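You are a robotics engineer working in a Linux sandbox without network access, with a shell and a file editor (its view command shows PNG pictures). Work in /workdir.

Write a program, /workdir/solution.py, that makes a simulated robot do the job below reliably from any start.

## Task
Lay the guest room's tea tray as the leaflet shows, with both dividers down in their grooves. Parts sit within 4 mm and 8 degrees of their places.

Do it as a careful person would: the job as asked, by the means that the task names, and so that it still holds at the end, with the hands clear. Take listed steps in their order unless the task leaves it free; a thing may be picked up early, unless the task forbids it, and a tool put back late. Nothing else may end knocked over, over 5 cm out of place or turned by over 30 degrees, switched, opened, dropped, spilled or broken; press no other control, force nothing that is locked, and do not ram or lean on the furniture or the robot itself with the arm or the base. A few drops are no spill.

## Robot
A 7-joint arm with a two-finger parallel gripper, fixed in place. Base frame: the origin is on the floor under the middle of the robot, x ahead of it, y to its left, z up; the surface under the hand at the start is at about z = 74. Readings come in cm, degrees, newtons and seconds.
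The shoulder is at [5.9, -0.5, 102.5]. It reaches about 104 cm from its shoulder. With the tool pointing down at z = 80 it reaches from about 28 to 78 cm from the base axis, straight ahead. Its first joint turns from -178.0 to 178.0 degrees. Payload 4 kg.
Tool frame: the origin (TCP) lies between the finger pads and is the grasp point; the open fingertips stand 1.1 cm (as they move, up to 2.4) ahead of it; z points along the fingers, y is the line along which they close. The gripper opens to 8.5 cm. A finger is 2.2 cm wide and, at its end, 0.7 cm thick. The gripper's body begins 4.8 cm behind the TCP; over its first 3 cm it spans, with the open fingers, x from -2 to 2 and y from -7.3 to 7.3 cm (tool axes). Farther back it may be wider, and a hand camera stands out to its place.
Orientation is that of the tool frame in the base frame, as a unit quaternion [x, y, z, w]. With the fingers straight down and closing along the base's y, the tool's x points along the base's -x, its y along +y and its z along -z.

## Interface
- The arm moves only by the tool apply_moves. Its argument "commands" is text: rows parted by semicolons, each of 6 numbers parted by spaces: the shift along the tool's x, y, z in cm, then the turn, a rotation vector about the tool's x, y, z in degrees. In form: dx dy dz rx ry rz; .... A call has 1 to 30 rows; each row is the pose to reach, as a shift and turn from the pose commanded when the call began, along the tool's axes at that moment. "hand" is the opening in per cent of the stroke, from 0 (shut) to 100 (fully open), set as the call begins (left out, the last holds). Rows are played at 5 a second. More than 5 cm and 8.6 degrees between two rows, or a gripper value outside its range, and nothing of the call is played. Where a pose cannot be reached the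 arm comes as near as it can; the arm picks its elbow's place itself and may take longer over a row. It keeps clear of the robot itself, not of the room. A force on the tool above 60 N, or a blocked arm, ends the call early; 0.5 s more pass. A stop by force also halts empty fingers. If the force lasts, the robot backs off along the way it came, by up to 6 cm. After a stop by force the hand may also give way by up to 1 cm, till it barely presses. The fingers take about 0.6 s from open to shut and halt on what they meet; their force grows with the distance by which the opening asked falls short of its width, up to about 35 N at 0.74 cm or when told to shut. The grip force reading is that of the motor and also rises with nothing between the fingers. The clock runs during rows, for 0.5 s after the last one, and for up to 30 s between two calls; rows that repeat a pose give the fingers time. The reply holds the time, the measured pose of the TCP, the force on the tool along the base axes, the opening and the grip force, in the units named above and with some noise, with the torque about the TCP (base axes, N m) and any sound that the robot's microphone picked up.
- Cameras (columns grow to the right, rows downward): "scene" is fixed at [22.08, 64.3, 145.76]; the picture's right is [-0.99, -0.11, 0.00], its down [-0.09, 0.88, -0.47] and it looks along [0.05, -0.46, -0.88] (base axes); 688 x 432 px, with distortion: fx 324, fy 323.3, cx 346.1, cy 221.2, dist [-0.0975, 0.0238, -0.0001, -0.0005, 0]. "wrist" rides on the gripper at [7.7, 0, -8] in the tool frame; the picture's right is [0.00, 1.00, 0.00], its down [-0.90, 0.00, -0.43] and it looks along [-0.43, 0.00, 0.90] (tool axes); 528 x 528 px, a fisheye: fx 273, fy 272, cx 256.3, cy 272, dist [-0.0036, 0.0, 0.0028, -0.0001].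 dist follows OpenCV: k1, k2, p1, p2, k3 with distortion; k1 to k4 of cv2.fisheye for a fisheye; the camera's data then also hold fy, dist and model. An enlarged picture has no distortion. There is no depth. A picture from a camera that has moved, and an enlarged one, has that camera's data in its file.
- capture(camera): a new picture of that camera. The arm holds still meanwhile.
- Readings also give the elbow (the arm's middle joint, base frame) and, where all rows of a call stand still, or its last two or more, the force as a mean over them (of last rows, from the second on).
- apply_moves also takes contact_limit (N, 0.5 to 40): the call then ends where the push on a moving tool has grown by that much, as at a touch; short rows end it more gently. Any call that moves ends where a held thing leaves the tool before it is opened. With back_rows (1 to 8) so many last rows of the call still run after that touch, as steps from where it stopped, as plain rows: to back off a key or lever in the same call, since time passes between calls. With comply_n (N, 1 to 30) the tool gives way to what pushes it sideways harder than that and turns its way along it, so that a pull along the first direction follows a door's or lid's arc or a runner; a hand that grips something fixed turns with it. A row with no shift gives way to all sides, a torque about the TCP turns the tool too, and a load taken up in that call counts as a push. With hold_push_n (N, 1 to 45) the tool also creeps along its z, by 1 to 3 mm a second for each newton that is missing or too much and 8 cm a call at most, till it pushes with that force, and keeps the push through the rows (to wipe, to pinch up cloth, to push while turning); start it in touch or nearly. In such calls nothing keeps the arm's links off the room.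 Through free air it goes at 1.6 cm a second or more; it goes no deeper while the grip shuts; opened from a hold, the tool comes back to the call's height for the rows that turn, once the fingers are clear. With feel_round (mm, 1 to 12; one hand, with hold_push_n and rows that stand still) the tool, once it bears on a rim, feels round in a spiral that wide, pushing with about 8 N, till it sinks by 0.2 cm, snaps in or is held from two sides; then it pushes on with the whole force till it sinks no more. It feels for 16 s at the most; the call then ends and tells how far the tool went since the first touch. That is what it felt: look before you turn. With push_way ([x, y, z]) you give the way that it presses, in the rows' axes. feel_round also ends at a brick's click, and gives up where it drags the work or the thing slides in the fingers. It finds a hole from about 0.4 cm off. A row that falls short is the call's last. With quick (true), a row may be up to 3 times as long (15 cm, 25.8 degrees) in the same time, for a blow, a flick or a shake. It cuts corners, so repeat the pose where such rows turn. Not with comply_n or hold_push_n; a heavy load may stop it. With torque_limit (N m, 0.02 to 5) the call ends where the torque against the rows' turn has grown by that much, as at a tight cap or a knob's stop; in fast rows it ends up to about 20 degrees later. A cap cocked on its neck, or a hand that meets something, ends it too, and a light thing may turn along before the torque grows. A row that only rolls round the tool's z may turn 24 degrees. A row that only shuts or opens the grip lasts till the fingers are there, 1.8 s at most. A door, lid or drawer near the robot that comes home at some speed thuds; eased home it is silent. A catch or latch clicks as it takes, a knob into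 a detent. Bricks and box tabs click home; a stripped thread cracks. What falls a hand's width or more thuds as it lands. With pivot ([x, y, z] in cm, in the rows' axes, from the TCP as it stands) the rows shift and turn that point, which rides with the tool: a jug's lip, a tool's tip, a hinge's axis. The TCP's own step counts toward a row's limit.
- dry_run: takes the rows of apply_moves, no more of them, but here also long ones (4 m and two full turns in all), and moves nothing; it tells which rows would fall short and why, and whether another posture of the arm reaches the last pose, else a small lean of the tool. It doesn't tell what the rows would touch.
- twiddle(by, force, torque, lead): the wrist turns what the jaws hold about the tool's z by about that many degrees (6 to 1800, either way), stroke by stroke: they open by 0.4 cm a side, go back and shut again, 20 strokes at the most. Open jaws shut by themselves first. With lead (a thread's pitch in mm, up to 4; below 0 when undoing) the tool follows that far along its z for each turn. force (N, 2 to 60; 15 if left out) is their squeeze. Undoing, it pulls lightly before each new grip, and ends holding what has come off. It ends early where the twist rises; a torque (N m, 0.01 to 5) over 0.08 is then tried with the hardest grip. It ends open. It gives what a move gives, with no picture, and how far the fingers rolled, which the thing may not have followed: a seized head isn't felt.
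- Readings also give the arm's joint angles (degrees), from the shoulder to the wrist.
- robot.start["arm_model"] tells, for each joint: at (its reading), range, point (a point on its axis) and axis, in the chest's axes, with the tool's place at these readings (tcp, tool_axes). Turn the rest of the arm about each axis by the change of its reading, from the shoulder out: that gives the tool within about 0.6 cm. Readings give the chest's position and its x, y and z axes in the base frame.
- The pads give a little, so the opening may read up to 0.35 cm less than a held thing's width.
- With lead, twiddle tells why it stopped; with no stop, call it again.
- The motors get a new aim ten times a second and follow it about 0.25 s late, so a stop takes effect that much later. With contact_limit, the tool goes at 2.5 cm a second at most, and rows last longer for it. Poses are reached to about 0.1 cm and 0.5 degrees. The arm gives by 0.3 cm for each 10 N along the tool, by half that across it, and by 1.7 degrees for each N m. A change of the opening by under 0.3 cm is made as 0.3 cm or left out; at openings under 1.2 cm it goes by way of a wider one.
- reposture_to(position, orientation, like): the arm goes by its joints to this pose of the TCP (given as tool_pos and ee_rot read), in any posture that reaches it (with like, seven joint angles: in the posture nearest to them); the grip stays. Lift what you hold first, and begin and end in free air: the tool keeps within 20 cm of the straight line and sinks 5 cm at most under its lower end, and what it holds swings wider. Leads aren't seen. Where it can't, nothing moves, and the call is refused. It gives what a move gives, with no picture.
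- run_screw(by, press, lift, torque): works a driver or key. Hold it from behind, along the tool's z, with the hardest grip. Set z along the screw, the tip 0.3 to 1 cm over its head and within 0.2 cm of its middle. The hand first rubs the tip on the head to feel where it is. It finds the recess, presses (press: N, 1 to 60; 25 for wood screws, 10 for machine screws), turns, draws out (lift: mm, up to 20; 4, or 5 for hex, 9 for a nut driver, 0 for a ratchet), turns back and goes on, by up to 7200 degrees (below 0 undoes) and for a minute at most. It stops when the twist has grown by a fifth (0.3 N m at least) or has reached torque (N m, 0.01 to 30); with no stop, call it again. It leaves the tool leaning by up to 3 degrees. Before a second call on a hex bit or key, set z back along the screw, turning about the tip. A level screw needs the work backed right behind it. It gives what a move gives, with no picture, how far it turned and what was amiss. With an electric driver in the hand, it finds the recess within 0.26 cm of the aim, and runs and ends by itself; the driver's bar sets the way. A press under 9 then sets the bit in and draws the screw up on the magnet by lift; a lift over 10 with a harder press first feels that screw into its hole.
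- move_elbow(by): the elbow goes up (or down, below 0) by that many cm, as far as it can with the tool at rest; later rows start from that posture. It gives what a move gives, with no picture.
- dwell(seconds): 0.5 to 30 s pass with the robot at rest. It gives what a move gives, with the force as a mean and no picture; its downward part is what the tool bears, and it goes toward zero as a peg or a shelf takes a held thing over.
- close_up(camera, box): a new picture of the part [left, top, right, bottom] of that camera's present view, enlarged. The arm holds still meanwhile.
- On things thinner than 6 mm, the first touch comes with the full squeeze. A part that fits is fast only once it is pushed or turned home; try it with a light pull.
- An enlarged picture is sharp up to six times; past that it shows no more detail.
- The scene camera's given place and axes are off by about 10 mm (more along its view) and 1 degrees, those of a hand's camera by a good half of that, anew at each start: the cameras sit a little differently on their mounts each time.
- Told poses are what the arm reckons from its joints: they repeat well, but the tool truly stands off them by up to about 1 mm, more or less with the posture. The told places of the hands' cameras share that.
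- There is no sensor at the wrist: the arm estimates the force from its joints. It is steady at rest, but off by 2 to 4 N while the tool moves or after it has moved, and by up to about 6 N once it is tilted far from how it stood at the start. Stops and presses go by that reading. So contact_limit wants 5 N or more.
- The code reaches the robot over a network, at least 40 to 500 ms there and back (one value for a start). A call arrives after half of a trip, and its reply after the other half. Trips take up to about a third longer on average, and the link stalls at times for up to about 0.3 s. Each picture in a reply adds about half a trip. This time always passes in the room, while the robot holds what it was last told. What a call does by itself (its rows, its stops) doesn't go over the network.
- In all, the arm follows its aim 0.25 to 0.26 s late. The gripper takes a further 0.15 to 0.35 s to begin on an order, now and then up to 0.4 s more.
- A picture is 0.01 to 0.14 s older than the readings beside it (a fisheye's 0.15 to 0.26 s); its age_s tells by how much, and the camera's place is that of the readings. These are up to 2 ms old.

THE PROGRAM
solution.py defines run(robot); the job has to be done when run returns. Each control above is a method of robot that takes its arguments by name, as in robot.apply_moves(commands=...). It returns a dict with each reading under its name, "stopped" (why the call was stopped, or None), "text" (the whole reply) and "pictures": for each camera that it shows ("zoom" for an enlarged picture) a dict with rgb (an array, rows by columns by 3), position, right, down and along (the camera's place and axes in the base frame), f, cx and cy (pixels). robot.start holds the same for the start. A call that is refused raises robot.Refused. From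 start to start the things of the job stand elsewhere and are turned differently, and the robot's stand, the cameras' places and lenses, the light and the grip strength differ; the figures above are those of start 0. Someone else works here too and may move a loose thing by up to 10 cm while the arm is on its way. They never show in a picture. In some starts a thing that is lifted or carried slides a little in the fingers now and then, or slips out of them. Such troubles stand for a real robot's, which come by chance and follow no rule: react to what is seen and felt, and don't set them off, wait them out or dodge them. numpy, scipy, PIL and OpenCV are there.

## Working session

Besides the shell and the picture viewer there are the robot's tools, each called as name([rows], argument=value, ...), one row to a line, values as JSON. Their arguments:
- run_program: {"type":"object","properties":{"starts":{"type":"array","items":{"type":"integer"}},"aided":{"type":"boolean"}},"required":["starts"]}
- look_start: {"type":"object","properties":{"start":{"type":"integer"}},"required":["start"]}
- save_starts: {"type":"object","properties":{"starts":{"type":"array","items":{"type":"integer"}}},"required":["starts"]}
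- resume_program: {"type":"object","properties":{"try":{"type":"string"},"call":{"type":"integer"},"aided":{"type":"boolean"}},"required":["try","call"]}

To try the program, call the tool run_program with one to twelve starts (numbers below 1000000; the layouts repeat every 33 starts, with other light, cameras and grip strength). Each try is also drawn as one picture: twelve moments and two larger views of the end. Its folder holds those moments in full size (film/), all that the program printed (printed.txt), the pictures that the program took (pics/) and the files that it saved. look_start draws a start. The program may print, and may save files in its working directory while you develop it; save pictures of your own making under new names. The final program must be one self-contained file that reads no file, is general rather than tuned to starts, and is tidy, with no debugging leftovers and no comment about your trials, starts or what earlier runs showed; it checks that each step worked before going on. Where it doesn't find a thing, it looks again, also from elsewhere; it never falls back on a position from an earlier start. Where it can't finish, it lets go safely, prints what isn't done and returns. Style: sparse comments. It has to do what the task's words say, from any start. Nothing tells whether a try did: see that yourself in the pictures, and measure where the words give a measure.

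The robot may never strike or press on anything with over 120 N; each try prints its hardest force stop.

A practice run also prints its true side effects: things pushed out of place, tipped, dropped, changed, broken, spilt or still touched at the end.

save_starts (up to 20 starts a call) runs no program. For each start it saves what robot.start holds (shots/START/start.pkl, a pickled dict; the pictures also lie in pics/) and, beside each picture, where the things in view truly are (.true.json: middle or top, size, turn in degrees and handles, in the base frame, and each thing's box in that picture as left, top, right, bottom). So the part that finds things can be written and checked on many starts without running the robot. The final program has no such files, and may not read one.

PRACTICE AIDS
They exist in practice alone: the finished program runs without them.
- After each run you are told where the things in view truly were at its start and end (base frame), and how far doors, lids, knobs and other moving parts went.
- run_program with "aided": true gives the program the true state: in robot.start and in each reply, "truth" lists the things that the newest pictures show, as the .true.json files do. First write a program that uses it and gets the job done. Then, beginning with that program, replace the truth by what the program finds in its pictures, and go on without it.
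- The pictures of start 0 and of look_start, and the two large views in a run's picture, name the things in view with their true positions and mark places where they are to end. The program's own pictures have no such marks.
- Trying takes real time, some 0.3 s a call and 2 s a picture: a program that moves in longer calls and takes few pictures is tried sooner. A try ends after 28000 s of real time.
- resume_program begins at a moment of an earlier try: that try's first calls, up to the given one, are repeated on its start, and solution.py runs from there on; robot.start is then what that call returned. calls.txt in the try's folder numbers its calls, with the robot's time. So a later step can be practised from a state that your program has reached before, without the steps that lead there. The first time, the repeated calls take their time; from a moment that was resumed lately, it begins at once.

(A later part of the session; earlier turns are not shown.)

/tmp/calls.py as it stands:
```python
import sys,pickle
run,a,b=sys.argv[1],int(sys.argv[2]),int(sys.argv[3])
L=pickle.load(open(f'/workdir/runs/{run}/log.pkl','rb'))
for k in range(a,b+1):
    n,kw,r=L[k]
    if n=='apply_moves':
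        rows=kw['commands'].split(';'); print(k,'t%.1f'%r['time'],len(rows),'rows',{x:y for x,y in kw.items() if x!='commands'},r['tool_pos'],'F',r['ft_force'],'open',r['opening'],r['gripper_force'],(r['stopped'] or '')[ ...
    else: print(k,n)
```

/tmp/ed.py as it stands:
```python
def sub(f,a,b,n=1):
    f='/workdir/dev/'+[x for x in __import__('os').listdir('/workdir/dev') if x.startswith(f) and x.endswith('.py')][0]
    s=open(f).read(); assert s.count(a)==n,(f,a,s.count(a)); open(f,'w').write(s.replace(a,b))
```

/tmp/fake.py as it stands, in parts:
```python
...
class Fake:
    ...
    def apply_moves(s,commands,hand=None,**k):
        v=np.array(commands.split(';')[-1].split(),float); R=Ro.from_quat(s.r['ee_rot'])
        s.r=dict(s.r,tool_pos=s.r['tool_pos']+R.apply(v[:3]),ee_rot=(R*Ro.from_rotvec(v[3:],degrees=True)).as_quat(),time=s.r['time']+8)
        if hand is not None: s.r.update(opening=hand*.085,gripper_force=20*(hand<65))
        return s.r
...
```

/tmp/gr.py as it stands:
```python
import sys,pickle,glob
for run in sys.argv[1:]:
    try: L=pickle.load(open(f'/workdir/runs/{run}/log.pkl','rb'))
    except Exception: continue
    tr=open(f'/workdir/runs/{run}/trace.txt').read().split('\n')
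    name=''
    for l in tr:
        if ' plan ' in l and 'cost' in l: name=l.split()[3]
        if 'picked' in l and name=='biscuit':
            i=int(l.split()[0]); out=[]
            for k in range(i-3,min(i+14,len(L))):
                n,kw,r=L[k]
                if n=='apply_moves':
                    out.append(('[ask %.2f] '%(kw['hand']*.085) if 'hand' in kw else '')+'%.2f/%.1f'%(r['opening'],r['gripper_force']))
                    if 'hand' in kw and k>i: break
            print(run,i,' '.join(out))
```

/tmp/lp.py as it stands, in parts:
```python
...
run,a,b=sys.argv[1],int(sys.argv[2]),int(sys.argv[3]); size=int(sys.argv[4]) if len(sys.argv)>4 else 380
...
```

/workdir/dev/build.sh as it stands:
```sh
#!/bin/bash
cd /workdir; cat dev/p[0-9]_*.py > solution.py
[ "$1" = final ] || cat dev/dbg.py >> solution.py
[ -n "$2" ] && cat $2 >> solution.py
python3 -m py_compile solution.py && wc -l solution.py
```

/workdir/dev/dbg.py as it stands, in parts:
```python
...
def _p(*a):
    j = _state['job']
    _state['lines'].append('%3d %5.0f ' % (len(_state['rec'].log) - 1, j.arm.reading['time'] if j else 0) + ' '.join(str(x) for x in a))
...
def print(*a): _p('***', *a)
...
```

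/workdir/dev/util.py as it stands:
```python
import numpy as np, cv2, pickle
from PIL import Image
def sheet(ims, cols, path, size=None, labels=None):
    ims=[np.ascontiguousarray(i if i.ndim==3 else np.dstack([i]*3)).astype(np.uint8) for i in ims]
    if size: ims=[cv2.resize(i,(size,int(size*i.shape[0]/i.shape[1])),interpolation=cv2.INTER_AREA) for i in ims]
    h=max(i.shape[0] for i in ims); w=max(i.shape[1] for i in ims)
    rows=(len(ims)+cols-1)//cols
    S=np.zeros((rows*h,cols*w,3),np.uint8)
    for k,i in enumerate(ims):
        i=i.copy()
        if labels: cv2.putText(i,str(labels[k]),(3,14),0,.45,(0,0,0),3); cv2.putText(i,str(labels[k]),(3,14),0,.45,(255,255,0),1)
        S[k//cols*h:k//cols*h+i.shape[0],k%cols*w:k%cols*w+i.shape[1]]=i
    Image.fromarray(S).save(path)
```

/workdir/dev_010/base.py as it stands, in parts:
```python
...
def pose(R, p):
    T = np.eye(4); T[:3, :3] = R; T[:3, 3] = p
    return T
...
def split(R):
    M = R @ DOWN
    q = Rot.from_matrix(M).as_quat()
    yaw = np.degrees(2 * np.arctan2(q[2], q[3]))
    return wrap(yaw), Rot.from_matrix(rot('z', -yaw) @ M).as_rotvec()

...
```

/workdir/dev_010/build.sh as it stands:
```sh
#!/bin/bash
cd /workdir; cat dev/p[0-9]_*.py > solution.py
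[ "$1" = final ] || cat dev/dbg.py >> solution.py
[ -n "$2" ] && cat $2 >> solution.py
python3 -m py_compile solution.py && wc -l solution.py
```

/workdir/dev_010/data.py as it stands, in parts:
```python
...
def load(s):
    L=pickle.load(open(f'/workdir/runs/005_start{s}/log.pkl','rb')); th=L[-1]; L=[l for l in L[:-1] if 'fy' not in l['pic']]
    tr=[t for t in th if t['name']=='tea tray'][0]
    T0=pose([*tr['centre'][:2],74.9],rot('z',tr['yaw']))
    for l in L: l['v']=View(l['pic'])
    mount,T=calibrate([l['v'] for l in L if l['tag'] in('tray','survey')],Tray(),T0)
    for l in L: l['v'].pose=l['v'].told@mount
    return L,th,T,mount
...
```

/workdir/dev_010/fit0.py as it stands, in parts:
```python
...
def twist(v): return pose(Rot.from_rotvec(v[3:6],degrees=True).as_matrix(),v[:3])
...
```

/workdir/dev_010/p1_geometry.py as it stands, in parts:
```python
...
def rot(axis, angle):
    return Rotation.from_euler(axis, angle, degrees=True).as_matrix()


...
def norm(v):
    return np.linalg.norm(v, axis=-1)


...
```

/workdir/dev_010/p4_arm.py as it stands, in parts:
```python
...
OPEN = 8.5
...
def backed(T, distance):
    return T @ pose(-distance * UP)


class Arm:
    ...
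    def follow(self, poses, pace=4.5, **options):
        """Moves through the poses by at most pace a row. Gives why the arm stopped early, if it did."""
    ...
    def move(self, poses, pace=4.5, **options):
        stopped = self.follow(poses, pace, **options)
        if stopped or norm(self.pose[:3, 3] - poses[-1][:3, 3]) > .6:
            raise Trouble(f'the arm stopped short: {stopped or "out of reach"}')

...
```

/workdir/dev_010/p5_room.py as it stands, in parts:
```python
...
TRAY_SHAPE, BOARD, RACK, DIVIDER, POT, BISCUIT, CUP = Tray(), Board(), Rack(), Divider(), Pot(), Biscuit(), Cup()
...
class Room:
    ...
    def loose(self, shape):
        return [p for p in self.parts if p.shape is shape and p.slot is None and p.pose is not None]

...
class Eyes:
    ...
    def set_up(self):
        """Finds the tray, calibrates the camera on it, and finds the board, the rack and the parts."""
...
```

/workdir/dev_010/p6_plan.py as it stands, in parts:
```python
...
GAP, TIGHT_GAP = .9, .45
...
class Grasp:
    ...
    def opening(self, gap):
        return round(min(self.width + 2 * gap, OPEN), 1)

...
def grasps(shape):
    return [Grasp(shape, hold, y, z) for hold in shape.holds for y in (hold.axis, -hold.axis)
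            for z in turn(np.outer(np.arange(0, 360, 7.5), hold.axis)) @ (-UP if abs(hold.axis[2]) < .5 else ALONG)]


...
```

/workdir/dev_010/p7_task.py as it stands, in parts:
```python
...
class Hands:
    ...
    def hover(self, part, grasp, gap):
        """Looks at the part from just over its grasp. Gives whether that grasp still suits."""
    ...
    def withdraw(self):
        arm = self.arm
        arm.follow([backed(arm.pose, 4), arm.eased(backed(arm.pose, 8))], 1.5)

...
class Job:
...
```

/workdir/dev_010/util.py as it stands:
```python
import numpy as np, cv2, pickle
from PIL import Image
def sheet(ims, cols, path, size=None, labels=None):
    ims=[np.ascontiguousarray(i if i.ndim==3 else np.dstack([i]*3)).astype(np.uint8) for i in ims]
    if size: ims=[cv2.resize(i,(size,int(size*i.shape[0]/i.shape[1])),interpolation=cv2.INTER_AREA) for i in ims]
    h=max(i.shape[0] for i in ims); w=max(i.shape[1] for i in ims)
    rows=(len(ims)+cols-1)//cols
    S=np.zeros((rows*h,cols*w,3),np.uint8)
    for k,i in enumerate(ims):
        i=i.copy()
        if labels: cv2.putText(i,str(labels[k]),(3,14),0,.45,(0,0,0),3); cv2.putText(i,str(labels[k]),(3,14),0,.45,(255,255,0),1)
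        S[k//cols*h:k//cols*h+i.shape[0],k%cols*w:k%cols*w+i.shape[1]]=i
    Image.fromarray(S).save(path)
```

```bash
cd /workdir; python3 /tmp/gr.py $(ls runs | grep -E '^0(0[7-9]|10)_'); ls runs/010_start6; grep -n -i 'biscuit' runs/010_start6/trace.txt | tail -20; cat runs/010_start6/printed.txt
```

```text
009_start0 299 4.77/0.0 4.77/0.0 [ask 2.75] 2.96/5.2 2.96/5.0 2.96/4.9 2.96/5.2 2.96/5.1 [ask 3.90] 3.92/0.0
009_start0 318 8.03/0.1 8.03/0.1 [ask 5.95] 6.11/4.3 6.11/3.8 6.11/4.4 6.11/4.5 6.11/4.5 [ask 7.10] 7.07/0.1
009_start1 165 4.76/0.0 4.76/0.1 [ask 2.75] 2.96/4.8 2.96/4.2 2.96/4.2 2.96/4.5 2.96/4.8 [ask 3.90] 3.92/0.1
009_start1 184 8.09/0.1 8.09/0.0 [ask 5.95] 6.12/3.6 6.12/3.8 6.12/3.6 6.12/3.8 6.12/3.3 [ask 7.10] 7.08/0.1
009_start10 159 4.77/0.1 4.77/0.0 [ask 2.75] 2.94/2.7 [ask 2.42] 2.91/10.3 2.91/10.6 2.91/10.1 2.91/10.6 2.91/10.7 [ask 3.90] 3.97/0.1
009_start10 179 8.00/0.0 8.00/0.0 [ask 5.95] 6.14/3.0 [ask 5.62] 6.05/8.3 6.05/9.3 6.05/9.5 6.05/8.8 6.05/9.0 6.05/9.2 [ask 7.10] 7.17/0.0
009_start2 165 4.69/0.1 4.69/0.0 [ask 2.75] 2.92/13.9 2.92/7.7 2.92/7.6 2.92/8.1 2.92/7.7 2.92/7.4 [ask 3.90] 3.88/0.1
009_start2 187 7.99/0.1 7.99/0.0 [ask 5.95] 6.97/0.1 [ask 5.62] 5.81/5.1 5.81/4.5 5.81/5.2 5.81/4.8 5.81/4.3 [ask 7.10] 7.07/0.1
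009_start2 207 8.09/0.0 8.09/0.1 [ask 5.95] 5.95/0.0 [ask 5.62] 5.75/7.4 5.75/7.6 5.75/7.7 5.75/7.9 5.75/7.0 [ask 7.10] 7.11/0.1
009_start3 252 4.77/0.0 4.77/0.0 [ask 2.75] 2.96/4.2 2.96/4.6 2.96/4.3 2.96/3.9 2.96/4.3 [ask 3.90] 3.92/0.1
009_start3 271 7.99/0.0 7.99/0.1 [ask 5.95] 6.14/3.6 6.14/3.3 6.14/3.2 6.14/2.9 6.14/2.4 6.14/2.0 6.14/3.0 [ask 4.80] 5.74/23.0
009_start6 329 4.76/0.0 4.76/0.1 [ask 2.75] 2.96/5.6 2.96/5.6 2.96/5.9 2.96/6.0 2.96/6.4 [ask 3.90] 3.92/0.0
009_start6 344 4.80/0.0 4.80/0.1 [ask 2.75] 2.96/5.1 2.96/5.5 2.96/5.1 2.96/5.0 2.96/5.7 [ask 3.90] 3.92/0.1
009_start9 402 4.76/0.1 4.76/0.0 [ask 2.75] 2.96/4.2 2.96/4.4 2.96/4.4 2.96/4.2 2.96/4.3 [ask 3.90] 3.94/0.1
009_start9 421 4.84/0.2 4.84/0.1 [ask 2.75] 2.96/4.7 2.96/4.4 2.96/5.1 2.96/5.2 2.96/5.4 [ask 3.90] 3.94/0.0
010_start12 170 4.76/0.1 4.76/0.1 [ask 2.70] 2.92/7.9 2.92/7.9 2.92/8.6 2.92/7.9 2.92/8.5 [ask 3.90] 3.88/0.1
010_start12 189 4.76/0.0 4.76/0.0 [ask 2.70] 2.92/7.9 2.92/7.9 2.92/8.1 2.92/7.7 2.92/8.6 [ask 3.90] 3.88/0.2
010_start12 209 8.04/0.1 8.04/0.1 [ask 5.90] 6.12/4.2 [ask 5.60] 6.00/13.8 6.00/13.2 6.00/12.7 6.00/13.5 6.00/13.8 6.00/13.6 [ask 7.10] 7.12/0.1
010_start13 179 4.75/0.0 4.75/0.0 [ask 2.70] 2.95/4.8 [ask 2.40] 2.88/14.4 2.88/13.9 2.88/13.7 2.88/14.0 2.88/13.5 [ask 3.90] 3.92/0.0
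010_start13 199 8.06/0.1 8.06/0.1 [ask 5.90] 6.08/4.8 [ask 5.60] 6.01/11.3 6.01/10.7 6.01/11.7 6.01/11.5 6.01/11.0 [ask 7.10] 7.13/0.0
010_start2 175 4.73/0.1 4.73/0.1 [ask 2.70] 2.92/9.8 2.92/9.3 2.92/9.3 2.92/9.6 2.92/9.9 [ask 3.90] 3.88/0.0
010_start2 195 7.99/0.0 7.99/0.1 [ask 5.90] 6.12/5.4 [ask 5.60] 5.98/16.4 5.98/16.5 5.98/16.6 5.98/16.1 5.98/15.9 5.98/16.1 [ask 7.10] 7.11/0.1
010_start4 165 4.68/0.1 4.68/0.1 [ask 2.70] 2.92/9.2 2.92/9.1 2.92/9.1 2.92/9.8 2.92/8.9 [ask 3.90] 3.98/0.0
010_start4 184 7.96/0.0 7.96/0.0 [ask 5.90] 6.08/6.4 6.04/6.5 6.04/6.6 6.04/6.5 6.04/6.3 6.04/6.9 [ask 7.10] 7.14/0.1
010_start5 175 4.69/0.0 4.69/0.1 [ask 2.70] 2.90/7.7 2.90/7.2 2.90/8.2 2.90/8.1 2.90/7.9 [ask 3.90] 3.88/0.0
010_start5 194 8.01/0.1 8.01/0.1 [ask 5.90] 6.09/5.8 6.09/5.6 6.09/5.8 6.09/5.5 6.09/5.9 [ask 7.10] 7.10/0.0
010_start6 161 4.76/0.1 4.76/0.1 [ask 2.70] 2.92/8.5 2.92/8.5 2.92/8.6 2.92/8.3 2.92/8.3 2.92/8.6 [ask 3.90] 3.88/0.0
010_start6 177 4.76/0.1 4.76/0.1 [ask 2.70] 2.92/8.3 2.92/8.6 2.92/7.8 2.92/8.6 2.92/7.6 [ask 3.90] 3.88/0.0
010_start6 198 8.08/0.1 [ask 5.90] 5.88/0.1 [ask 5.60] 5.96/2.5 [ask 5.30] 5.60/10.0 5.60/9.6 5.60/9.3 5.60/9.7 5.60/9.9 [ask 7.10] 7.12/0.2
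010_start7 191 4.76/0.0 4.76/0.1 [ask 2.70] 2.96/6.3 2.96/6.7 2.96/5.6 2.96/6.6 2.96/6.2 [ask 3.90] 3.88/0.1
010_start7 210 7.96/0.0 7.96/0.0 [ask 5.90] 6.09/6.5 6.09/6.3 6.09/6.3 6.09/7.0 6.09/6.2 [ask 7.10] 7.12/0.1
010_start8 161 4.72/0.0 4.72/0.0 [ask 2.70] 2.90/5.3 [ask 2.40] 2.87/15.3 2.87/15.1 2.87/15.3 2.87/14.4 2.87/15.5 [ask 3.90] 3.92/0.0
010_start8 180 4.79/0.1 4.79/0.0 [ask 2.70] 2.90/6.5 2.90/6.6 2.90/6.5 2.90/6.5 2.90/7.0 [ask 3.90] 3.88/0.1
010_start8 200 8.01/0.1 8.01/0.1 [ask 5.90] 6.09/4.9 [ask 5.60] 5.98/13.5 5.98/13.2 5.98/12.9 5.98/13.3 5.98/12.9 5.98/13.8 [ask 7.10] 7.10/0.0
010_start9 158 4.68/0.1 4.68/0.1 [ask 2.70] 2.96/6.3 2.96/6.3 2.96/6.0 2.96/6.5 2.96/6.6 [ask 3.90] 3.94/0.1
010_start9 181 4.84/0.0 4.84/0.1 [ask 2.70] 2.96/4.8 [ask 2.40] 2.92/13.4 2.92/14.1 2.92/14.0 2.92/14.0 2.92/14.2 2.92/13.9 [ask 3.90] 3.94/0.1
010_start9 199 8.00/0.1 8.00/0.0 [ask 5.90] 6.12/4.4 [ask 5.60] 6.04/11.2 6.04/10.9 6.04/11.5 6.04/11.5 6.04/10.5 [ask 7.10] 7.10/0.1
calls.txt
film
film.png
log.pkl
moments.pkl
pics
printed.txt
solution.py
trace.txt
9: 19    36  search biscuit carton [-27.73 15.85 0.01 | 3.8 -9.5 -109.7] 0.84 0.86 0.6s
10: 19    36  search biscuit carton [27.71 -13.98 0.90 | 0.0 0.0 45.5] 0.86 0.95 0.6s
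64:155   350  plan biscuit carton cost 117/60 w 3.0 gap 0.90 lean 28 38 twist -44 -19 to [23.01 -3.52 0.91 | -0.0 -0.0 -135.0] 1.5s
65:158   359  refit biscuit carton [-27.71 15.54 0.69 | 4.5 -12.0 -109.5] 0.90/82
70:171   393  plan biscuit carton cost 0/0 w 3.0 gap 0.90 lean 0 0 twist -1 7 to [-2.40 -5.00 1.90 | 0.0 0.0 90.0] 0.0s
71:174   399  refit biscuit carton [27.69 -14.01 0.90 | 0.0 0.0 45.6] 0.88/92
76:188   428  INSPECT left biscuit carton OK [0.12 0.03 0.03 | -0.9 -0.4 -0.5] 0.93/187 tray [-0.05 -0.02 0.01 | -0.0 0.0 0.1] 0.86/326
77:190   432  plan biscuit carton cost 6/5 w 6.2 gap 0.90 lean 0 0 twist 77 102 to [2.40 -5.00 1.90 | 0.0 0.0 -90.0] 0.1s
78:193   441  refit biscuit carton [23.06 -3.47 0.90 | -0.0 -0.0 -135.6] 0.88/127
83:209   474  INSPECT right biscuit carton OK [0.00 0.10 -0.04 | -2.1 -0.8 179.2] 0.73/187 tray [0.04 -0.00 0.01 | -0.0 -0.0 -0.0] 0.77/313
239   543 *** right cup: the cup slipped out
271   619 *** The tray is laid.
```

```bash
cd /workdir; python3 /tmp/calls.py 009_start2 180 190; echo; python3 /tmp/calls.py 010_start6 191 200; python3 - <<'E'
import pickle
for run,ks in (('009_start2',(185,186,187)),('010_start6',(195,196,197,198))):
    L=pickle.load(open(f'/workdir/runs/{run}/log.pkl','rb'))
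    for k in ks: print(run,k,L[k][1].get('hand'),L[k][2]['text'].replace('\n',' | ')[:600]); print()
E
grep -n -i biscuit runs/009_start2/trace.txt
```

```text
180 close_up
181 t409.4 1 rows {'hand': 94.1} [53.81, 1.71, 96.83] F [-1.0, 1.1, 2.8] open 7.99 0.1  
182 t413.2 13 rows {} [53.77, 0.61, 82.91] F [1.1, 0.3, 3.1] open 7.99 0.0  
183 close_up
184 t416.3 2 rows {} [53.81, 0.74, 81.85] F [-1.3, -1.4, 1.0] open 7.99 0.1  
185 t419.4 10 rows {'contact_limit': 7} [53.8, 0.63, 77.38] F [2.3, 0.5, 1.2] open 7.99 0.0  
186 t422.3 1 rows {'hand': 70.0} [53.84, 0.58, 77.4] F [2.0, -0.2, 2.6] open 6.97 0.1 stopped in row 1: the held thing left the tool; the commanded pose is now the measured one 
187 t424.3 1 rows {'hand': 66.1} [53.82, 0.62, 77.42] F [1.6, -0.8, 3.3] open 5.81 5.1  
188 t429.4 19 rows {} [39.32, 25.82, 80.4] F [0.9, 0.3, 2.0] open 5.81 4.5  
189 close_up
190 t432.0 2 rows {} [39.15, 25.61, 80.59] F [0.5, -0.1, 1.4] open 5.81 5.2  

191 t435.1 1 rows {'hand': 94.1} [61.75, 13.4, 96.85] F [-0.5, 1.2, 0.6] open 8.08 0.1  
192 t441.2 26 rows {} [61.9, 12.36, 82.5] F [0.0, 1.0, -0.3] open 8.08 0.0  
193 close_up
194 t443.4 2 rows {} [61.95, 12.32, 81.57] F [-1.3, 0.3, -2.1] open 8.08 0.0  
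195 t446.6 11 rows {'contact_limit': 7} [61.95, 12.33, 77.05] F [-0.4, 0.8, -0.7] open 8.08 0.1  
196 t449.0 1 rows {'hand': 69.4} [61.97, 12.34, 77.05] F [-0.3, 0.9, -0.5] open 5.88 0.1  
197 t450.6 1 rows {'hand': 65.9} [61.93, 12.32, 77.01] F [0.9, 0.9, -1.0] open 5.96 2.5  ['heard: crack']
198 t451.9 1 rows {'hand': 62.4} [61.95, 12.33, 77.04] F [0.7, 1.1, -0.8] open 5.6 10.0  
199 t455.8 15 rows {} [46.17, 25.86, 81.09] F [1.1, -0.7, -0.2] open 5.6 9.6  
200 close_up
009_start2 185 None time: 419.4 | tool_pos: [53.8, 0.63, 77.38] | ee_rot: [0.961, -0.277, 0.0, 0.0] | ft_force: [2.3, 0.5, 1.2] | torque: [-0.05, 0.44, 0.11] | opening: 7.99 | gripper_force: 0.0 | joint angles: [12.5, 43.8, 18.5, 100.0, -20.2, 39.5, -15.2] | elbow: [34.69, 5.81, 132.71] | joints allow a turn about the tool's z of: [200.0, -260.0] | chest position: [0.0, -0.01, 102.49] | chest axes: [[1.0, 0.0, 0.0], [0.0, 1.0, 0.0], [0.0, 0.0, 1.0]]

009_start2 186 70.0 time: 422.3 | tool_pos: [53.84, 0.58, 77.4] | ee_rot: [0.961, -0.277, 0.0, 0.0] | ft_force: [2.0, -0.2, 2.6] | mean force: [2.08, 0.41, 2.19] | torque: [-0.01, 0.39, 0.05] | opening: 6.97 | gripper_force: 0.1 | joint angles: [12.5, 43.8, 18.5, 100.0, -20.2, 39.6, -15.2] | elbow: [34.69, 5.81, 132.71] | joints allow a turn about the tool's z of: [200.0, -260.0] | chest position: [0.0, -0.01, 102.49] | chest axes: [[1.0, 0.0, 0.0], [0.0, 1.0, 0.0], [0.0, 0.0, 1.0]] | stopped in row 1: the held thing left the tool; the commanded pose is now the measured one

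009_start2 187 66.1 time: 424.3 | tool_pos: [53.82, 0.62, 77.42] | ee_rot: [0.961, -0.276, 0.0, 0.0] | ft_force: [1.6, -0.8, 3.3] | mean force: [1.61, -0.81, 3.07] | torque: [0.1, 0.33, 0.06] | opening: 5.81 | gripper_force: 5.1 | joint angles: [12.5, 43.7, 18.5, 100.0, -20.2, 39.6, -15.2] | elbow: [34.69, 5.81, 132.71] | joints allow a turn about the tool's z of: [200.0, -260.0] | chest position: [0.0, -0.01, 102.49] | chest axes: [[1.0, 0.0, 0.0], [0.0, 1.0, 0.0], [0.0, 0.0, 1.0]]

010_start6 195 None time: 446.6 | tool_pos: [61.95, 12.33, 77.05] | ee_rot: [0.712, 0.702, 0.002, -0.001] | ft_force: [-0.4, 0.8, -0.7] | torque: [-0.01, -0.22, 0.02] | opening: 8.08 | gripper_force: 0.1 | joint angles: [22.6, 53.0, 19.4, 78.7, -20.0, 51.6, 91.3] | elbow: [37.3, 12.41, 127.69] | joints allow a turn about the tool's z of: [290.0, -130.0] | chest position: [-0.01, -0.01, 102.48] | chest axes: [[1.0, 0.0, 0.0], [0.0, 1.0, 0.0], [0.0, 0.0, 1.0]]

010_start6 196 69.4 time: 449.0 | tool_pos: [61.97, 12.34, 77.05] | ee_rot: [0.712, 0.702, -0.002, 0.001] | ft_force: [-0.3, 0.9, -0.5] | mean force: [-0.2, 0.36, -0.46] | torque: [-0.03, -0.25, -0.05] | opening: 5.88 | gripper_force: 0.1 | joint angles: [22.9, 53.2, 19.7, 78.2, -19.7, 52.2, 90.8] | elbow: [37.39, 12.61, 127.5] | joints allow a turn about the tool's z of: [290.0, -130.0] | chest position: [-0.01, -0.01, 102.48] | chest axes: [[1.0, 0.0, 0.0], [0.0, 1.0, 0.0], [0.0, 0.0, 1.0]]

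010_start6 197 65.9 time: 450.6 | tool_pos: [61.93, 12.32, 77.01] | ee_rot: [0.712, 0.702, -0.003, 0.001] | ft_force: [0.9, 0.9, -1.0] | mean force: [0.35, 0.77, 0.17] | torque: [-0.02, -0.11, -0.08] | opening: 5.96 | gripper_force: 2.5 | joint angles: [22.9, 53.3, 19.7, 78.1, -19.7, 52.2, 90.8] | elbow: [37.39, 12.61, 127.5] | joints allow a turn about the tool's z of: [290.0, -130.0] | chest position: [-0.01, -0.01, 102.48] | chest axes: [[1.0, 0.0, 0.0], [0.0, 1.0, 0.0], [0.0, 0.0, 1.0]] | heard: crack

010_start6 198 62.4 time: 451.9 | tool_pos: [61.95, 12.33, 77.04] | ee_rot: [0.712, 0.702, -0.003, 0.001] | ft_force: [0.7, 1.1, -0.8] | mean force: [0.79, 1.08, -0.99] | torque: [-0.06, -0.11, -0.08] | opening: 5.6 | gripper_force: 10.0 | joint angles: [22.9, 53.2, 19.7, 78.1, -19.7, 52.3, 90.8] | elbow: [37.39, 12.61, 127.5] | joints allow a turn about the tool's z of: [290.0, -130.0] | chest position: [-0.01, -0.01, 102.48] | chest axes: [[1.0, 0.0, 0.0], [0.0, 1.0, 0.0], [0.0, 0.0, 1.0]]

9: 17    32  search biscuit carton [-39.97 -3.55 0.07 | -1.5 -12.1 0.2] 0.91 0.88 0.5s
10: 17    32  search biscuit carton [30.49 -12.47 0.90 | 0.0 -0.0 102.8] 0.93 0.95 0.5s
68:159   358  plan biscuit carton cost 15 w 3.0 gap 0.90 lean 12 0 twist 45 1 to [-2.40 -5.00 1.90 | 0.0 0.0 -90.0] 0.1s
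69:162   364  refit biscuit carton [-39.72 -3.51 0.69 | -0.9 -15.1 0.0] 0.90/92
75:178   402  INSPECT left biscuit carton OK [0.08 0.03 -0.07 | 0.4 0.2 -179.7] 0.93/192 tray [-0.04 0.00 0.01 | -0.0 0.0 0.0] 0.90/327
76:180   406  plan biscuit carton cost 12 w 6.2 gap 0.90 lean 0 0 twist -33 -83 to [2.40 -5.00 1.90 | 0.0 0.0 90.0] 0.1s
77:183   413  refit biscuit carton [30.51 -12.50 0.90 | 0.0 -0.0 102.8] 0.87/127
83:198   449  INSPECT right biscuit carton BAD [-0.10 -0.03 0.04 | -0.2 -5.2 0.1] 0.77/197 tray [-0.01 -0.03 0.01 | -0.0 -0.0 -0.0] 0.84/323
84:200   454  plan biscuit carton cost 33 w 6.2 gap 0.90 lean 5 0 twist 98 97 to [2.40 -5.00 1.90 | 0.0 0.0 90.0] 0.1s
85:203   460  refit biscuit carton [2.39 -5.01 1.92 | 1.5 -0.8 90.3] 0.79/102
90:218   492  INSPECT right biscuit carton OK [0.10 0.06 -0.03 | 1.1 -0.3 -1.2] 0.86/189 tray [0.01 -0.00 0.01 | -0.0 -0.0 -0.1] 0.82/332
```

```bash
cd /workdir; python3 - <<'E'
import sys; sys.path.insert(0,'/tmp')
from ed import sub
sub('p7',"spreads, tool[:3, :3])","spreads,\n                         pose(start[:3, 3], tool[:3, :3]))")
E
cat > dev/x2.py <<'E'


def _do(self):
    self.eyes.set_up()
    arm, room = self.arm, self.room
    rng = np.random.default_rng(1)
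    part = max(room.loose(BISCUIT), key=lambda p: abs(p.pose[2, 2]) + (p.pose[2, 3] > 75.7) - .001 * norm(p.pose[:2, 3]))
    def rd(): return '%.2f/%.1f%s%s' % (arm.opening, arm.reading['gripper_force'], '!' if arm.reading['stopped'] else '', ' CRACK' if 'heard' in arm.reading['text'] else '')
    def grip(w):
        arm.reading = arm.robot.apply_moves(commands='0 0 0 0 0 0', hand=round(100 * w / OPEN, 1)); return rd()
    for width, steps, n in ((3., (.3, 0, -.3), 8), (6.2, (.3, 0, -.3), 22), (3., (-.3,), 22), (6.2, (-.3,), 30)):
        gs = [g for g in grasps(BISCUIT) if g.width == width and g.cost <= 5 and (part.pose @ g.pose)[2, 2] < -.999]
        g = min(gs, key=lambda g: (g.cost, abs(arm.twist(part.pose @ g.pose))))
        self.hands.hover(part, g, GAP)
        goal = part.pose @ g.pose
        arm.move([backed(goal, 4.5)]); arm.follow([goal], .5, contact_limit=7)
        out = []
        for i in range(n):
            off = pose((0, (-1) ** i * rng.uniform(0, .12), rng.uniform(-.1, .1)), rot('z', rng.uniform(-1.2, 1.2)))
            arm.follow([goal @ off], hand=round(100 * g.opening(GAP) / OPEN, 1))
            if abs(arm.opening - g.opening(GAP)) > .2: grip(g.opening(GAP))
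            out.append(' '.join(grip(width + s) for s in steps))
            grip(g.opening(GAP))
        _p(width, steps, '\n   ' + '\n   '.join(out))
        self.hands.withdraw()
Job.do = _do
_CAP = 1200
E
bash dev/build.sh dev dev/x2.py
```

```text
1743 solution.py
```

run_program(starts=[6,2,12], aided=true)

```text
start 6: the program ran to its end; ended at 415 s after 256 calls; force stops 0; side effects: none; picture: runs/011_start6/film.png
truly, at the start (base frame, cm): divider middle [36.2, 53.6, 78.0], turned -45.0 degrees; small cup middle [15.9, 41.4, 78.1], turned -25.0 degrees; milk pot middle [28.5, 29.8, 76.2], turned 169.0 degrees; biscuit carton middle [39.5, 61.7, 75.6], turned -155.0 degrees; divider middle [38.7, 51.1, 78.0], turned -45.0 degrees; small cup middle [74.7, 15.8, 78.1], turned 155.0 degrees; milk pot middle [53.4, 6.7, 76.2], turned -45.0 degrees; biscuit carton middle [57.8, 1.6, 75.8], turned 1.0 degrees; tea stick carton middle [65.3, 6.7, 79.3], turned 117.0 degrees; coffee stick carton middle [19.7, 56.2, 79.3], turned -130.0 degrees; sugar stick carton middle [58.6, 11.2, 79.3], turned -62.0 degrees; blue work board middle [46.3, 29.3, 75.4], turned -45.0 degrees; tea tray middle [48.1, 31.1, 77.4], turned -45.0 degrees
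truly, at the end (base frame, cm): divider middle [36.2, 53.6, 78.0], turned -45.0 degrees; small cup middle [15.9, 41.4, 78.1], turned -25.0 degrees; milk pot middle [28.5, 29.8, 76.2], turned 169.0 degrees; biscuit carton middle [39.6, 61.8, 75.6], turned -154.0 degrees; divider middle [38.7, 51.1, 78.0], turned -45.0 degrees; small cup middle [74.7, 15.8, 78.1], turned 155.0 degrees; milk pot middle [53.4, 6.7, 76.2], turned -45.0 degrees; biscuit carton middle [57.6, 1.7, 75.8], turned 0.0 degrees; tea stick carton middle [65.3, 6.7, 79.3], turned 117.0 degrees; coffee stick carton middle [19.7, 56.2, 79.3], turned -130.0 degrees; sugar stick carton middle [58.6, 11.2, 79.3], turned -63.0 degrees; blue work board middle [46.3, 29.3, 75.4], turned -45.0 degrees; tea tray middle [48.1, 31.1, 77.4], turned -45.0 degrees; towel middle [91.2, 21.5, 76.4], its own corners [[95.6, 31.7, 74.3], [100.6, 21.5, 74.3], [92.8, 9.2, 76.9], [85.1, 29.5, 74.5]], 24% lying open
256   414 *** the biscuit carton is no longer there
256   414 *** Not done: left divider, right divider, tea carton, coffee carton, sugar carton, left milk pot, right milk pot, left biscuit carton, right biscuit carton, left cup, right cup

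start 2: the program ran to its end; ended at 422 s after 254 calls; force stops 0; side effects: none; picture: runs/011_start2/film.png
truly, at the start (base frame, cm): divider middle [29.1, 53.6, 78.0], turned -45.0 degrees; small cup middle [9.3, 39.6, 78.1], turned 10.0 degrees; milk pot middle [15.6, 60.5, 76.2], turned 70.0 degrees; biscuit carton middle [10.4, 56.7, 75.6], turned -45.0 degrees; divider middle [31.7, 51.1, 78.0], turned -45.0 degrees; small cup middle [65.8, 21.9, 78.1], turned -37.0 degrees; milk pot middle [45.3, 2.8, 76.2], turned -86.0 degrees; biscuit carton middle [53.7, 0.7, 75.8], turned 58.0 degrees; tea stick carton middle [59.2, 9.7, 79.3], turned -13.0 degrees; coffee stick carton middle [24.3, 62.3, 79.3], turned -156.0 degrees; sugar stick carton middle [65.3, 6.7, 79.3], turned -62.0 degrees; tea tray middle [41.0, 31.1, 77.4], turned -45.0 degrees; blue work board middle [39.2, 29.3, 75.4], turned -45.0 degrees; tea tray leaflet middle [57.3, 54.9, 87.3], turned -46.0 degrees
truly, at the end (base frame, cm): divider middle [29.1, 53.6, 78.0], turned -45.0 degrees; small cup middle [9.3, 39.6, 78.1], turned 10.0 degrees; milk pot middle [15.6, 60.5, 76.2], turned 70.0 degrees; biscuit carton middle [10.4, 56.8, 75.6], turned -45.0 degrees; divider middle [31.7, 51.1, 78.0], turned -45.0 degrees; small cup middle [65.8, 21.9, 78.1], turned -37.0 degrees; milk pot middle [45.3, 2.8, 76.2], turned -86.0 degrees; biscuit carton middle [53.6, 0.8, 75.8], turned 56.0 degrees; tea stick carton middle [59.2, 9.7, 79.3], turned -13.0 degrees; coffee stick carton middle [24.3, 62.3, 79.3], turned -156.0 degrees; sugar stick carton middle [65.3, 6.7, 79.3], turned -62.0 degrees; tea tray middle [41.0, 31.1, 77.4], turned -45.0 degrees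; blue work board middle [39.2, 29.3, 75.4], turned -45.0 degrees; towel middle [84.2, 21.5, 76.4], its own corners [[88.5, 31.7, 74.3], [93.5, 21.5, 74.3], [85.7, 9.2, 76.9], [78.0, 29.5, 74.5]], 24% lying open
254   422 *** the biscuit carton is no longer there
254   422 *** Not done: left divider, right divider, tea carton, coffee carton, sugar carton, left milk pot, right milk pot, left biscuit carton, right biscuit carton, left cup, right cup

start 12: the program ran to its end; ended at 39 s after 20 calls; force stops 0; side effects: none; picture: runs/011_start12/film.png
truly, at the start (base frame, cm): divider middle [36.2, 67.7, 78.0], turned -45.0 degrees; small cup middle [35.6, 33.0, 78.1], turned -34.0 degrees; milk pot middle [23.3, 60.3, 76.2], turned 63.0 degrees; biscuit carton middle [8.1, 61.8, 75.6], turned 18.0 degrees; divider middle [38.8, 65.2, 78.0], turned -45.0 degrees; small cup middle [71.1, 32.6, 78.1], turned -75.0 degrees; milk pot middle [58.6, 20.3, 76.2], turned -131.0 degrees; biscuit carton middle [59.8, 9.6, 75.8], turned 162.0 degrees; tea stick carton middle [54.4, 15.3, 79.3], turned 121.0 degrees; coffee stick carton middle [18.6, 48.6, 79.3], turned 104.0 degrees; sugar stick carton middle [64.8, 25.0, 79.3], turned -53.0 degrees; tea tray middle [48.1, 45.3, 77.4], turned -45.0 degrees; blue work board middle [46.3, 43.5, 75.4], turned -45.0 degrees
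truly, at the end (base frame, cm): divider middle [36.2, 67.7, 78.0], turned -45.0 degrees; small cup middle [35.6, 33.0, 78.1], turned -34.0 degrees; milk pot middle [23.3, 60.3, 76.2], turned 63.0 degrees; biscuit carton middle [8.1, 61.8, 75.6], turned 18.0 degrees; divider middle [38.8, 65.2, 78.0], turned -45.0 degrees; small cup middle [71.1, 32.6, 78.1], turned -75.0 degrees; milk pot middle [58.6, 20.3, 76.2], turned -131.0 degrees; biscuit carton middle [66.3, 14.6, 75.8], turned 165.0 degrees; tea stick carton middle [54.4, 15.3, 79.3], turned 121.0 degrees; coffee stick carton middle [18.6, 48.6, 79.3], turned 104.0 degrees; sugar stick carton middle [64.8, 25.0, 79.3], turned -53.0 degrees; blue work board middle [46.3, 43.5, 75.4], turned -45.0 degrees; tea tray middle [48.1, 45.3, 77.4], turned -45.0 degrees; towel middle [91.2, 35.6, 76.4], its own corners [[95.6, 45.8, 74.3], [100.6, 35.6, 74.3], [92.8, 23.3, 76.9], [85.1, 43.7, 74.5]], 24% lying open
 20    38 *** the biscuit carton is no longer there
 20    38 *** Not done: left divider, right divider, tea carton, coffee carton, sugar carton, left milk pot, right milk pot, left biscuit carton, right biscuit carton, left cup, right cup
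```

```bash
cd /workdir; for s in 6 2; do sed -n '/setup/,$p' runs/011_start$s/trace.txt | grep -v search | cut -c1-120; done
```

```text
 19    36 setup [48.07 31.10 74.89 | -0.0 -0.0 -45.0] mount [0.17 0.85 -2.25 | -0.3 0.3 0.5] board [0.01 -2.51 0.01 | -0
 22    50  refit biscuit carton [27.67 -14.03 0.90 | 0.0 0.0 45.6] 0.92/92
 64   115 3.0 (0.3, 0, -0.3) 
   3.32/0.0 3.00/0.1 2.92/7.0
   3.28/0.0 3.00/0.4 2.92/7.9
   3.28/0.0 3.00/0.4 2.92/7.9
   3.28/0.0 3.00/0.5 2.92/7.9
   3.28/0.1 3.00/0.4 2.92/8.2
   3.28/0.0 3.00/0.2 2.92/7.9
   3.28/0.1 3.00/0.7 2.92/8.0
   3.28/0.0 3.00/0.2 2.92/7.6
 68   123  refit biscuit carton [27.71 -14.02 0.91 | 0.0 0.0 45.0] 0.84/127
180   295 6.2 (0.3, 0, -0.3) 
   6.48/0.1 6.20/0.9 6.08/5.6
   6.52/0.1 6.24/0.0 6.08/5.2
   6.56/0.1 6.28/0.0 6.00/11.6
   6.56/0.0 6.24/0.4 6.12/4.3
   6.56/0.0 6.20/1.2 6.08/6.1
   6.56/0.0 6.24/0.1 6.12/5.1
   6.56/0.0 6.28/0.1 6.12/4.5
   6.56/0.1 6.20/0.7 6.08/6.7
   6.52/0.0 6.24/0.0 6.08/5.0
   6.56/0.0 6.28/0.1 6.12/4.2
   6.56/0.0 6.20/0.7 6.08/5.8
   6.52/0.1 6.24/0.2 6.12/5.2
   6.56/0.0 6.28/0.1 6.00/11.0
   6.56/0.0 6.24/0.1 6.12/4.8
   6.56/0.2 6.20/0.3 6.08/6.2
   6.56/0.0 6.24/0.2 6.08/5.1
   6.56/0.1 6.24/0.2 6.12/4.2
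   6.56/0.0 6.20/0.2 6.08/6.4
   6.52/0.1 6.24/0.0 6.08/4.8
   6.56/0.0 6.28/0.4 6.12/4.1
   6.56/0.1 6.20/0.7 6.12/6.6
   6.56/0.0 6.24/0.0 6.08/7.1
184   304  refit biscuit carton [27.70 -14.03 0.91 | 0.0 0.0 45.0] 0.55/92
252   406 3.0 (-0.3,) 
   2.92/6.5
   2.92/8.0
   2.92/8.1
   2.96/8.9
   2.92/8.0
   2.92/8.3
   2.92/8.0
   2.92/8.4
   2.92/7.8
   2.96/8.5
   2.96/7.5
   2.92/7.3
   2.96/7.9
   2.92/8.0
   2.92/8.3
   2.92/8.5
   2.92/8.3
   2.92/8.6
   2.92/8.2
   2.92/7.9
   2.92/8.5
   2.92/7.9
256   414  refit biscuit carton None 0.48/127
256   414 *** the biscuit carton is no longer there
256   414 *** Not done: left divider, right divider, tea carton, coffee carton, sugar carton, left milk pot, right milk 
 17    32 setup [41.08 31.09 74.89 | -0.0 -0.0 -45.1] mount [0.21 0.13 0.00 | -0.3 0.1 -0.0] board [0.03 -2.49 0.00 | 0.
 20    48  refit biscuit carton [30.50 -12.50 0.90 | 0.0 -0.0 103.0] 0.92/100
 62   114 3.0 (0.3, 0, -0.3) 
   3.33/0.0 2.99/0.1 2.92/9.2
   3.26/0.1 2.99/0.9 2.92/9.9
   3.26/0.0 2.99/1.3 2.92/10.0
   3.26/0.0 2.99/1.3 2.92/10.1
   3.23/0.1 2.99/1.2 2.92/10.0
   3.26/0.0 2.99/0.9 2.92/9.2
   3.26/0.1 2.99/0.8 2.92/9.9
   3.23/0.1 2.99/0.7 2.92/10.1
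 66   122  refit biscuit carton [30.46 -12.50 0.90 | 0.0 -0.0 102.0] 0.89/127
178   300 6.2 (0.3, 0, -0.3) 
   6.56/0.0 6.26/0.0 6.09/6.1
   6.53/0.1 6.26/0.0 6.12/4.8
   6.56/0.1 6.19/0.2 6.12/5.3
   6.56/0.0 6.29/0.0 6.09/6.5
   6.56/0.1 6.26/0.4 6.09/6.7
   6.53/0.0 6.26/0.1 6.09/6.7
   6.53/0.0 6.26/0.0 6.09/6.6
   6.53/0.1 6.26/0.0 5.98/12.1
   6.49/0.1 6.19/0.1 5.88/0.1
   6.49/0.0 6.19/0.1 5.88/0.1
   6.49/0.1 6.19/0.2 5.88/0.0
   6.49/0.0 6.19/0.0 5.88/0.1
   6.49/0.0 6.19/0.1 5.88/0.0
   6.49/0.0 6.19/0.1 5.88/0.1
   6.49/0.1 6.19/0.0 5.88/0.0
   6.49/0.0 6.19/0.1 5.88/0.0
   6.49/0.1 6.19/0.2 5.88/0.0
   6.49/0.1 6.19/0.0 5.88/0.2
   6.49/0.1 6.19/0.0 5.88/0.2
   6.49/0.0 6.19/0.0 5.92/0.1
   6.49/0.0 6.19/0.0 5.92/0.1
   6.53/0.0 6.19/0.0 5.92/0.0
182   308  refit biscuit carton [30.48 -12.50 0.90 | 0.0 -0.0 102.3] 0.61/96
250   413 3.0 (-0.3,) 
   2.96/7.2
   2.96/7.5
   2.96/7.0
   2.92/6.8
   2.92/8.0
   2.96/7.6
   2.92/7.2
   2.96/7.4
   2.92/7.1
   2.96/7.4
   2.96/7.1
   2.96/7.0
   2.92/7.1
   2.96/7.3
   2.96/7.3
   2.96/7.1
   2.96/7.7
   2.96/7.5
   2.96/7.3
   2.96/10.2
   2.92/7.9
   2.96/7.6
254   422  refit biscuit carton None 0.45/127
254   422 *** the biscuit carton is no longer there
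254   422 *** Not done: left divider, right divider, tea carton, coffee carton, sugar carton, left milk pot, right milk 
```

```bash
cd /workdir; cat /tmp/lp.py; python3 - <<'E'
import pickle,cv2,numpy as np
ims=[]
for run,ks in (('011_start6',(22,68,184,256)),('011_start2',(20,66,182,254))):
    L=pickle.load(open(f'/workdir/runs/{run}/log.pkl','rb'))
    ims.append(np.hstack([cv2.resize(cv2.imdecode(L[k][2]['pictures']['zoom']['rgb'],1)[...,::-1],(480,480)) for k in ks]))
cv2.imwrite('/tmp/a.png',np.vstack(ims))
E
```

```text
import sys,pickle,cv2; sys.path.insert(0,'/workdir/dev')
from util import *
run,a,b=sys.argv[1],int(sys.argv[2]),int(sys.argv[3]); size=int(sys.argv[4]) if len(sys.argv)>4 else 380
L=pickle.load(open(f'/workdir/runs/{run}/log.pkl','rb'))
K=[k for k in range(a,min(b+1,len(L))) if L[k][0]=='close_up'][:24]
sheet([cv2.imdecode(L[k][2]['pictures']['zoom']['rgb'],1) for k in K],1920//size,'/tmp/a.png',size,[str(k) for k in K])
```

View /tmp/a.png

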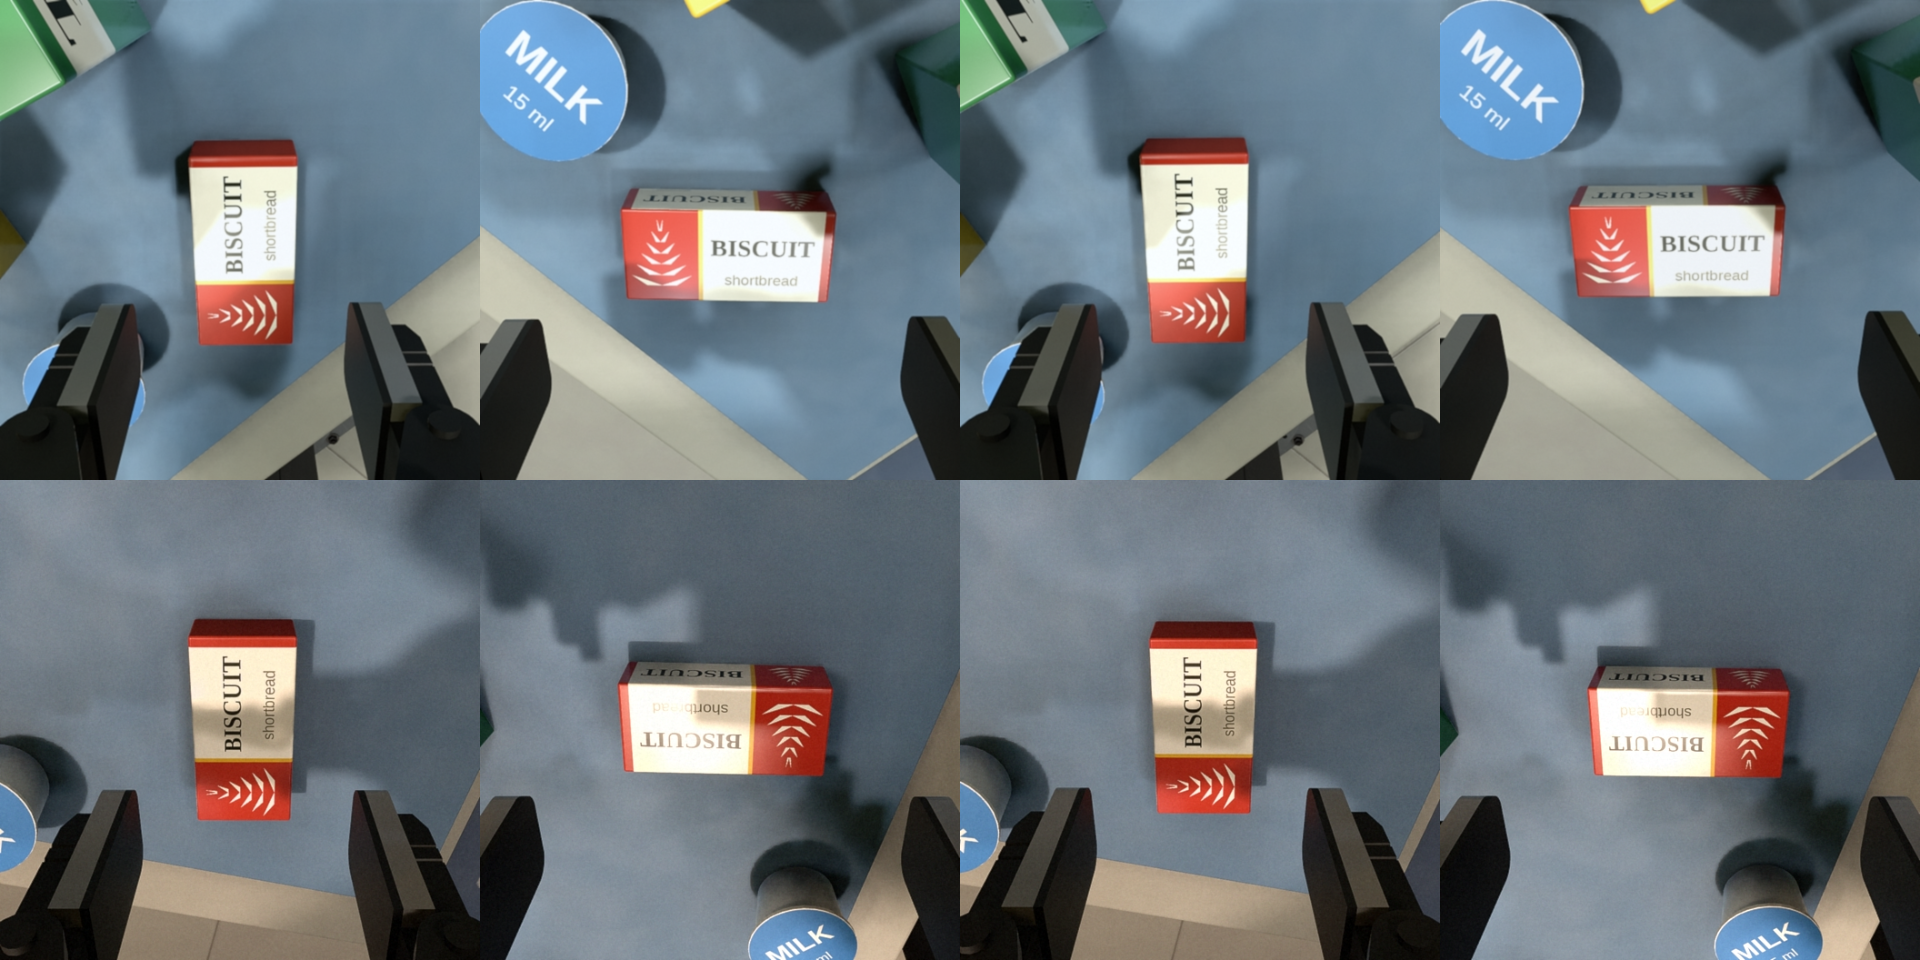

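```bash
cd /workdir; cat > /tmp/gr2.py <<'E'
import sys,pickle,collections
R=collections.defaultdict(list)
for run in sys.argv[1:]:
    try: L=pickle.load(open(f'/workdir/runs/{run}/log.pkl','rb')); tr=open(f'/workdir/runs/{run}/trace.txt').read().split('\n')
    except Exception: continue
    name=''
    for l in tr:
        if ' plan ' in l and 'cost' in l: name=l.split()[3]; w=l.split(' w ')[1].split()[0]
        if 'picked' in l:
            i=int(l.split()[0]); out=[]; k=i
            while 'hand' in L[k][1]:
                r=L[k][2]; out.insert(0,'%.2f/%.1f%s'%(r['opening'],r['gripper_force'],'!' if r['stopped'] else '')); k-=1
            R[('carton' if name in('tea','coffee','sugar') else name,w)].append('>'.join(out))
for k in sorted(R): print(k,len(R[k]),'  '.join(R[k])); print()
E
python3 /tmp/gr2.py $(ls runs | grep -E '^010_')
```

```text
('biscuit', '3.0') 13 2.92/7.9  2.92/7.9  2.95/4.8>2.88/14.4  2.92/9.8  2.92/9.2  2.90/7.7  2.92/8.5  2.92/8.3  2.96/6.3  2.90/5.3>2.87/15.3  2.90/6.5  2.96/6.3  2.96/4.8>2.92/13.4

('biscuit', '6.2') 9 6.12/4.2>6.00/13.8  6.08/4.8>6.01/11.3  6.12/5.4>5.98/16.4  6.08/6.4  6.09/5.8  5.88/0.1>5.96/2.5>5.60/10.0  6.09/6.5  6.09/4.9>5.98/13.5  6.12/4.4>6.04/11.2

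('carton', '3.4') 1 3.37/8.8

('carton', '4.6') 29 4.56/6.0  4.56/7.5  4.56/7.3  4.57/5.9  4.57/5.8  4.57/6.0  4.56/7.1  4.56/7.6  4.56/10.5  4.52/10.9  4.52/11.2  4.52/8.9  4.55/7.1  4.51/8.3  4.51/7.5  4.55/8.6  4.56/7.7  4.56/8.1  4.56/9.2  4.56/7.7  4.56/7.9  4.56/7.7  4.56/8.7  4.55/7.0  4.55/7.1  4.55/7.6  4.60/6.3  4.56/5.2  4.56/5.7

('cup', '5.7') 21 5.59/18.8  5.64/19.5  5.62/17.4  5.69/17.0  5.58/18.1  5.61/18.0  5.62/19.7  5.62/19.5  5.56/19.9  5.60/20.0  5.60/20.5  5.60/20.6  5.60/20.4  5.59/17.1  5.64/16.2  5.60/17.9  5.67/17.2  5.62/16.4  5.62/15.9  5.62/15.9  5.62/15.8

('divider', '0.4') 2 0.41/35.8  0.40/25.1

('divider', '5.6') 17 5.59/18.7  5.62/18.5  5.61/17.4  5.61/17.0  5.62/18.9  5.66/18.3  5.60/19.0  5.60/19.1  5.60/19.9  5.60/20.0  5.59/16.5  5.59/20.9  5.60/16.7  5.60/17.2  5.62/17.9  5.62/17.8  5.62/17.4

('milk', '3.8') 19 3.76/18.6  3.81/17.3  3.82/18.1  3.74/18.3  3.77/17.5  3.71/17.7  3.71/17.6  3.71/18.5  3.78/18.6  3.71/18.5  3.81/18.5  3.80/19.7  3.80/20.2  3.81/20.9  3.76/16.7  3.74/17.6  3.74/17.9  3.78/15.9  3.78/15.8
```

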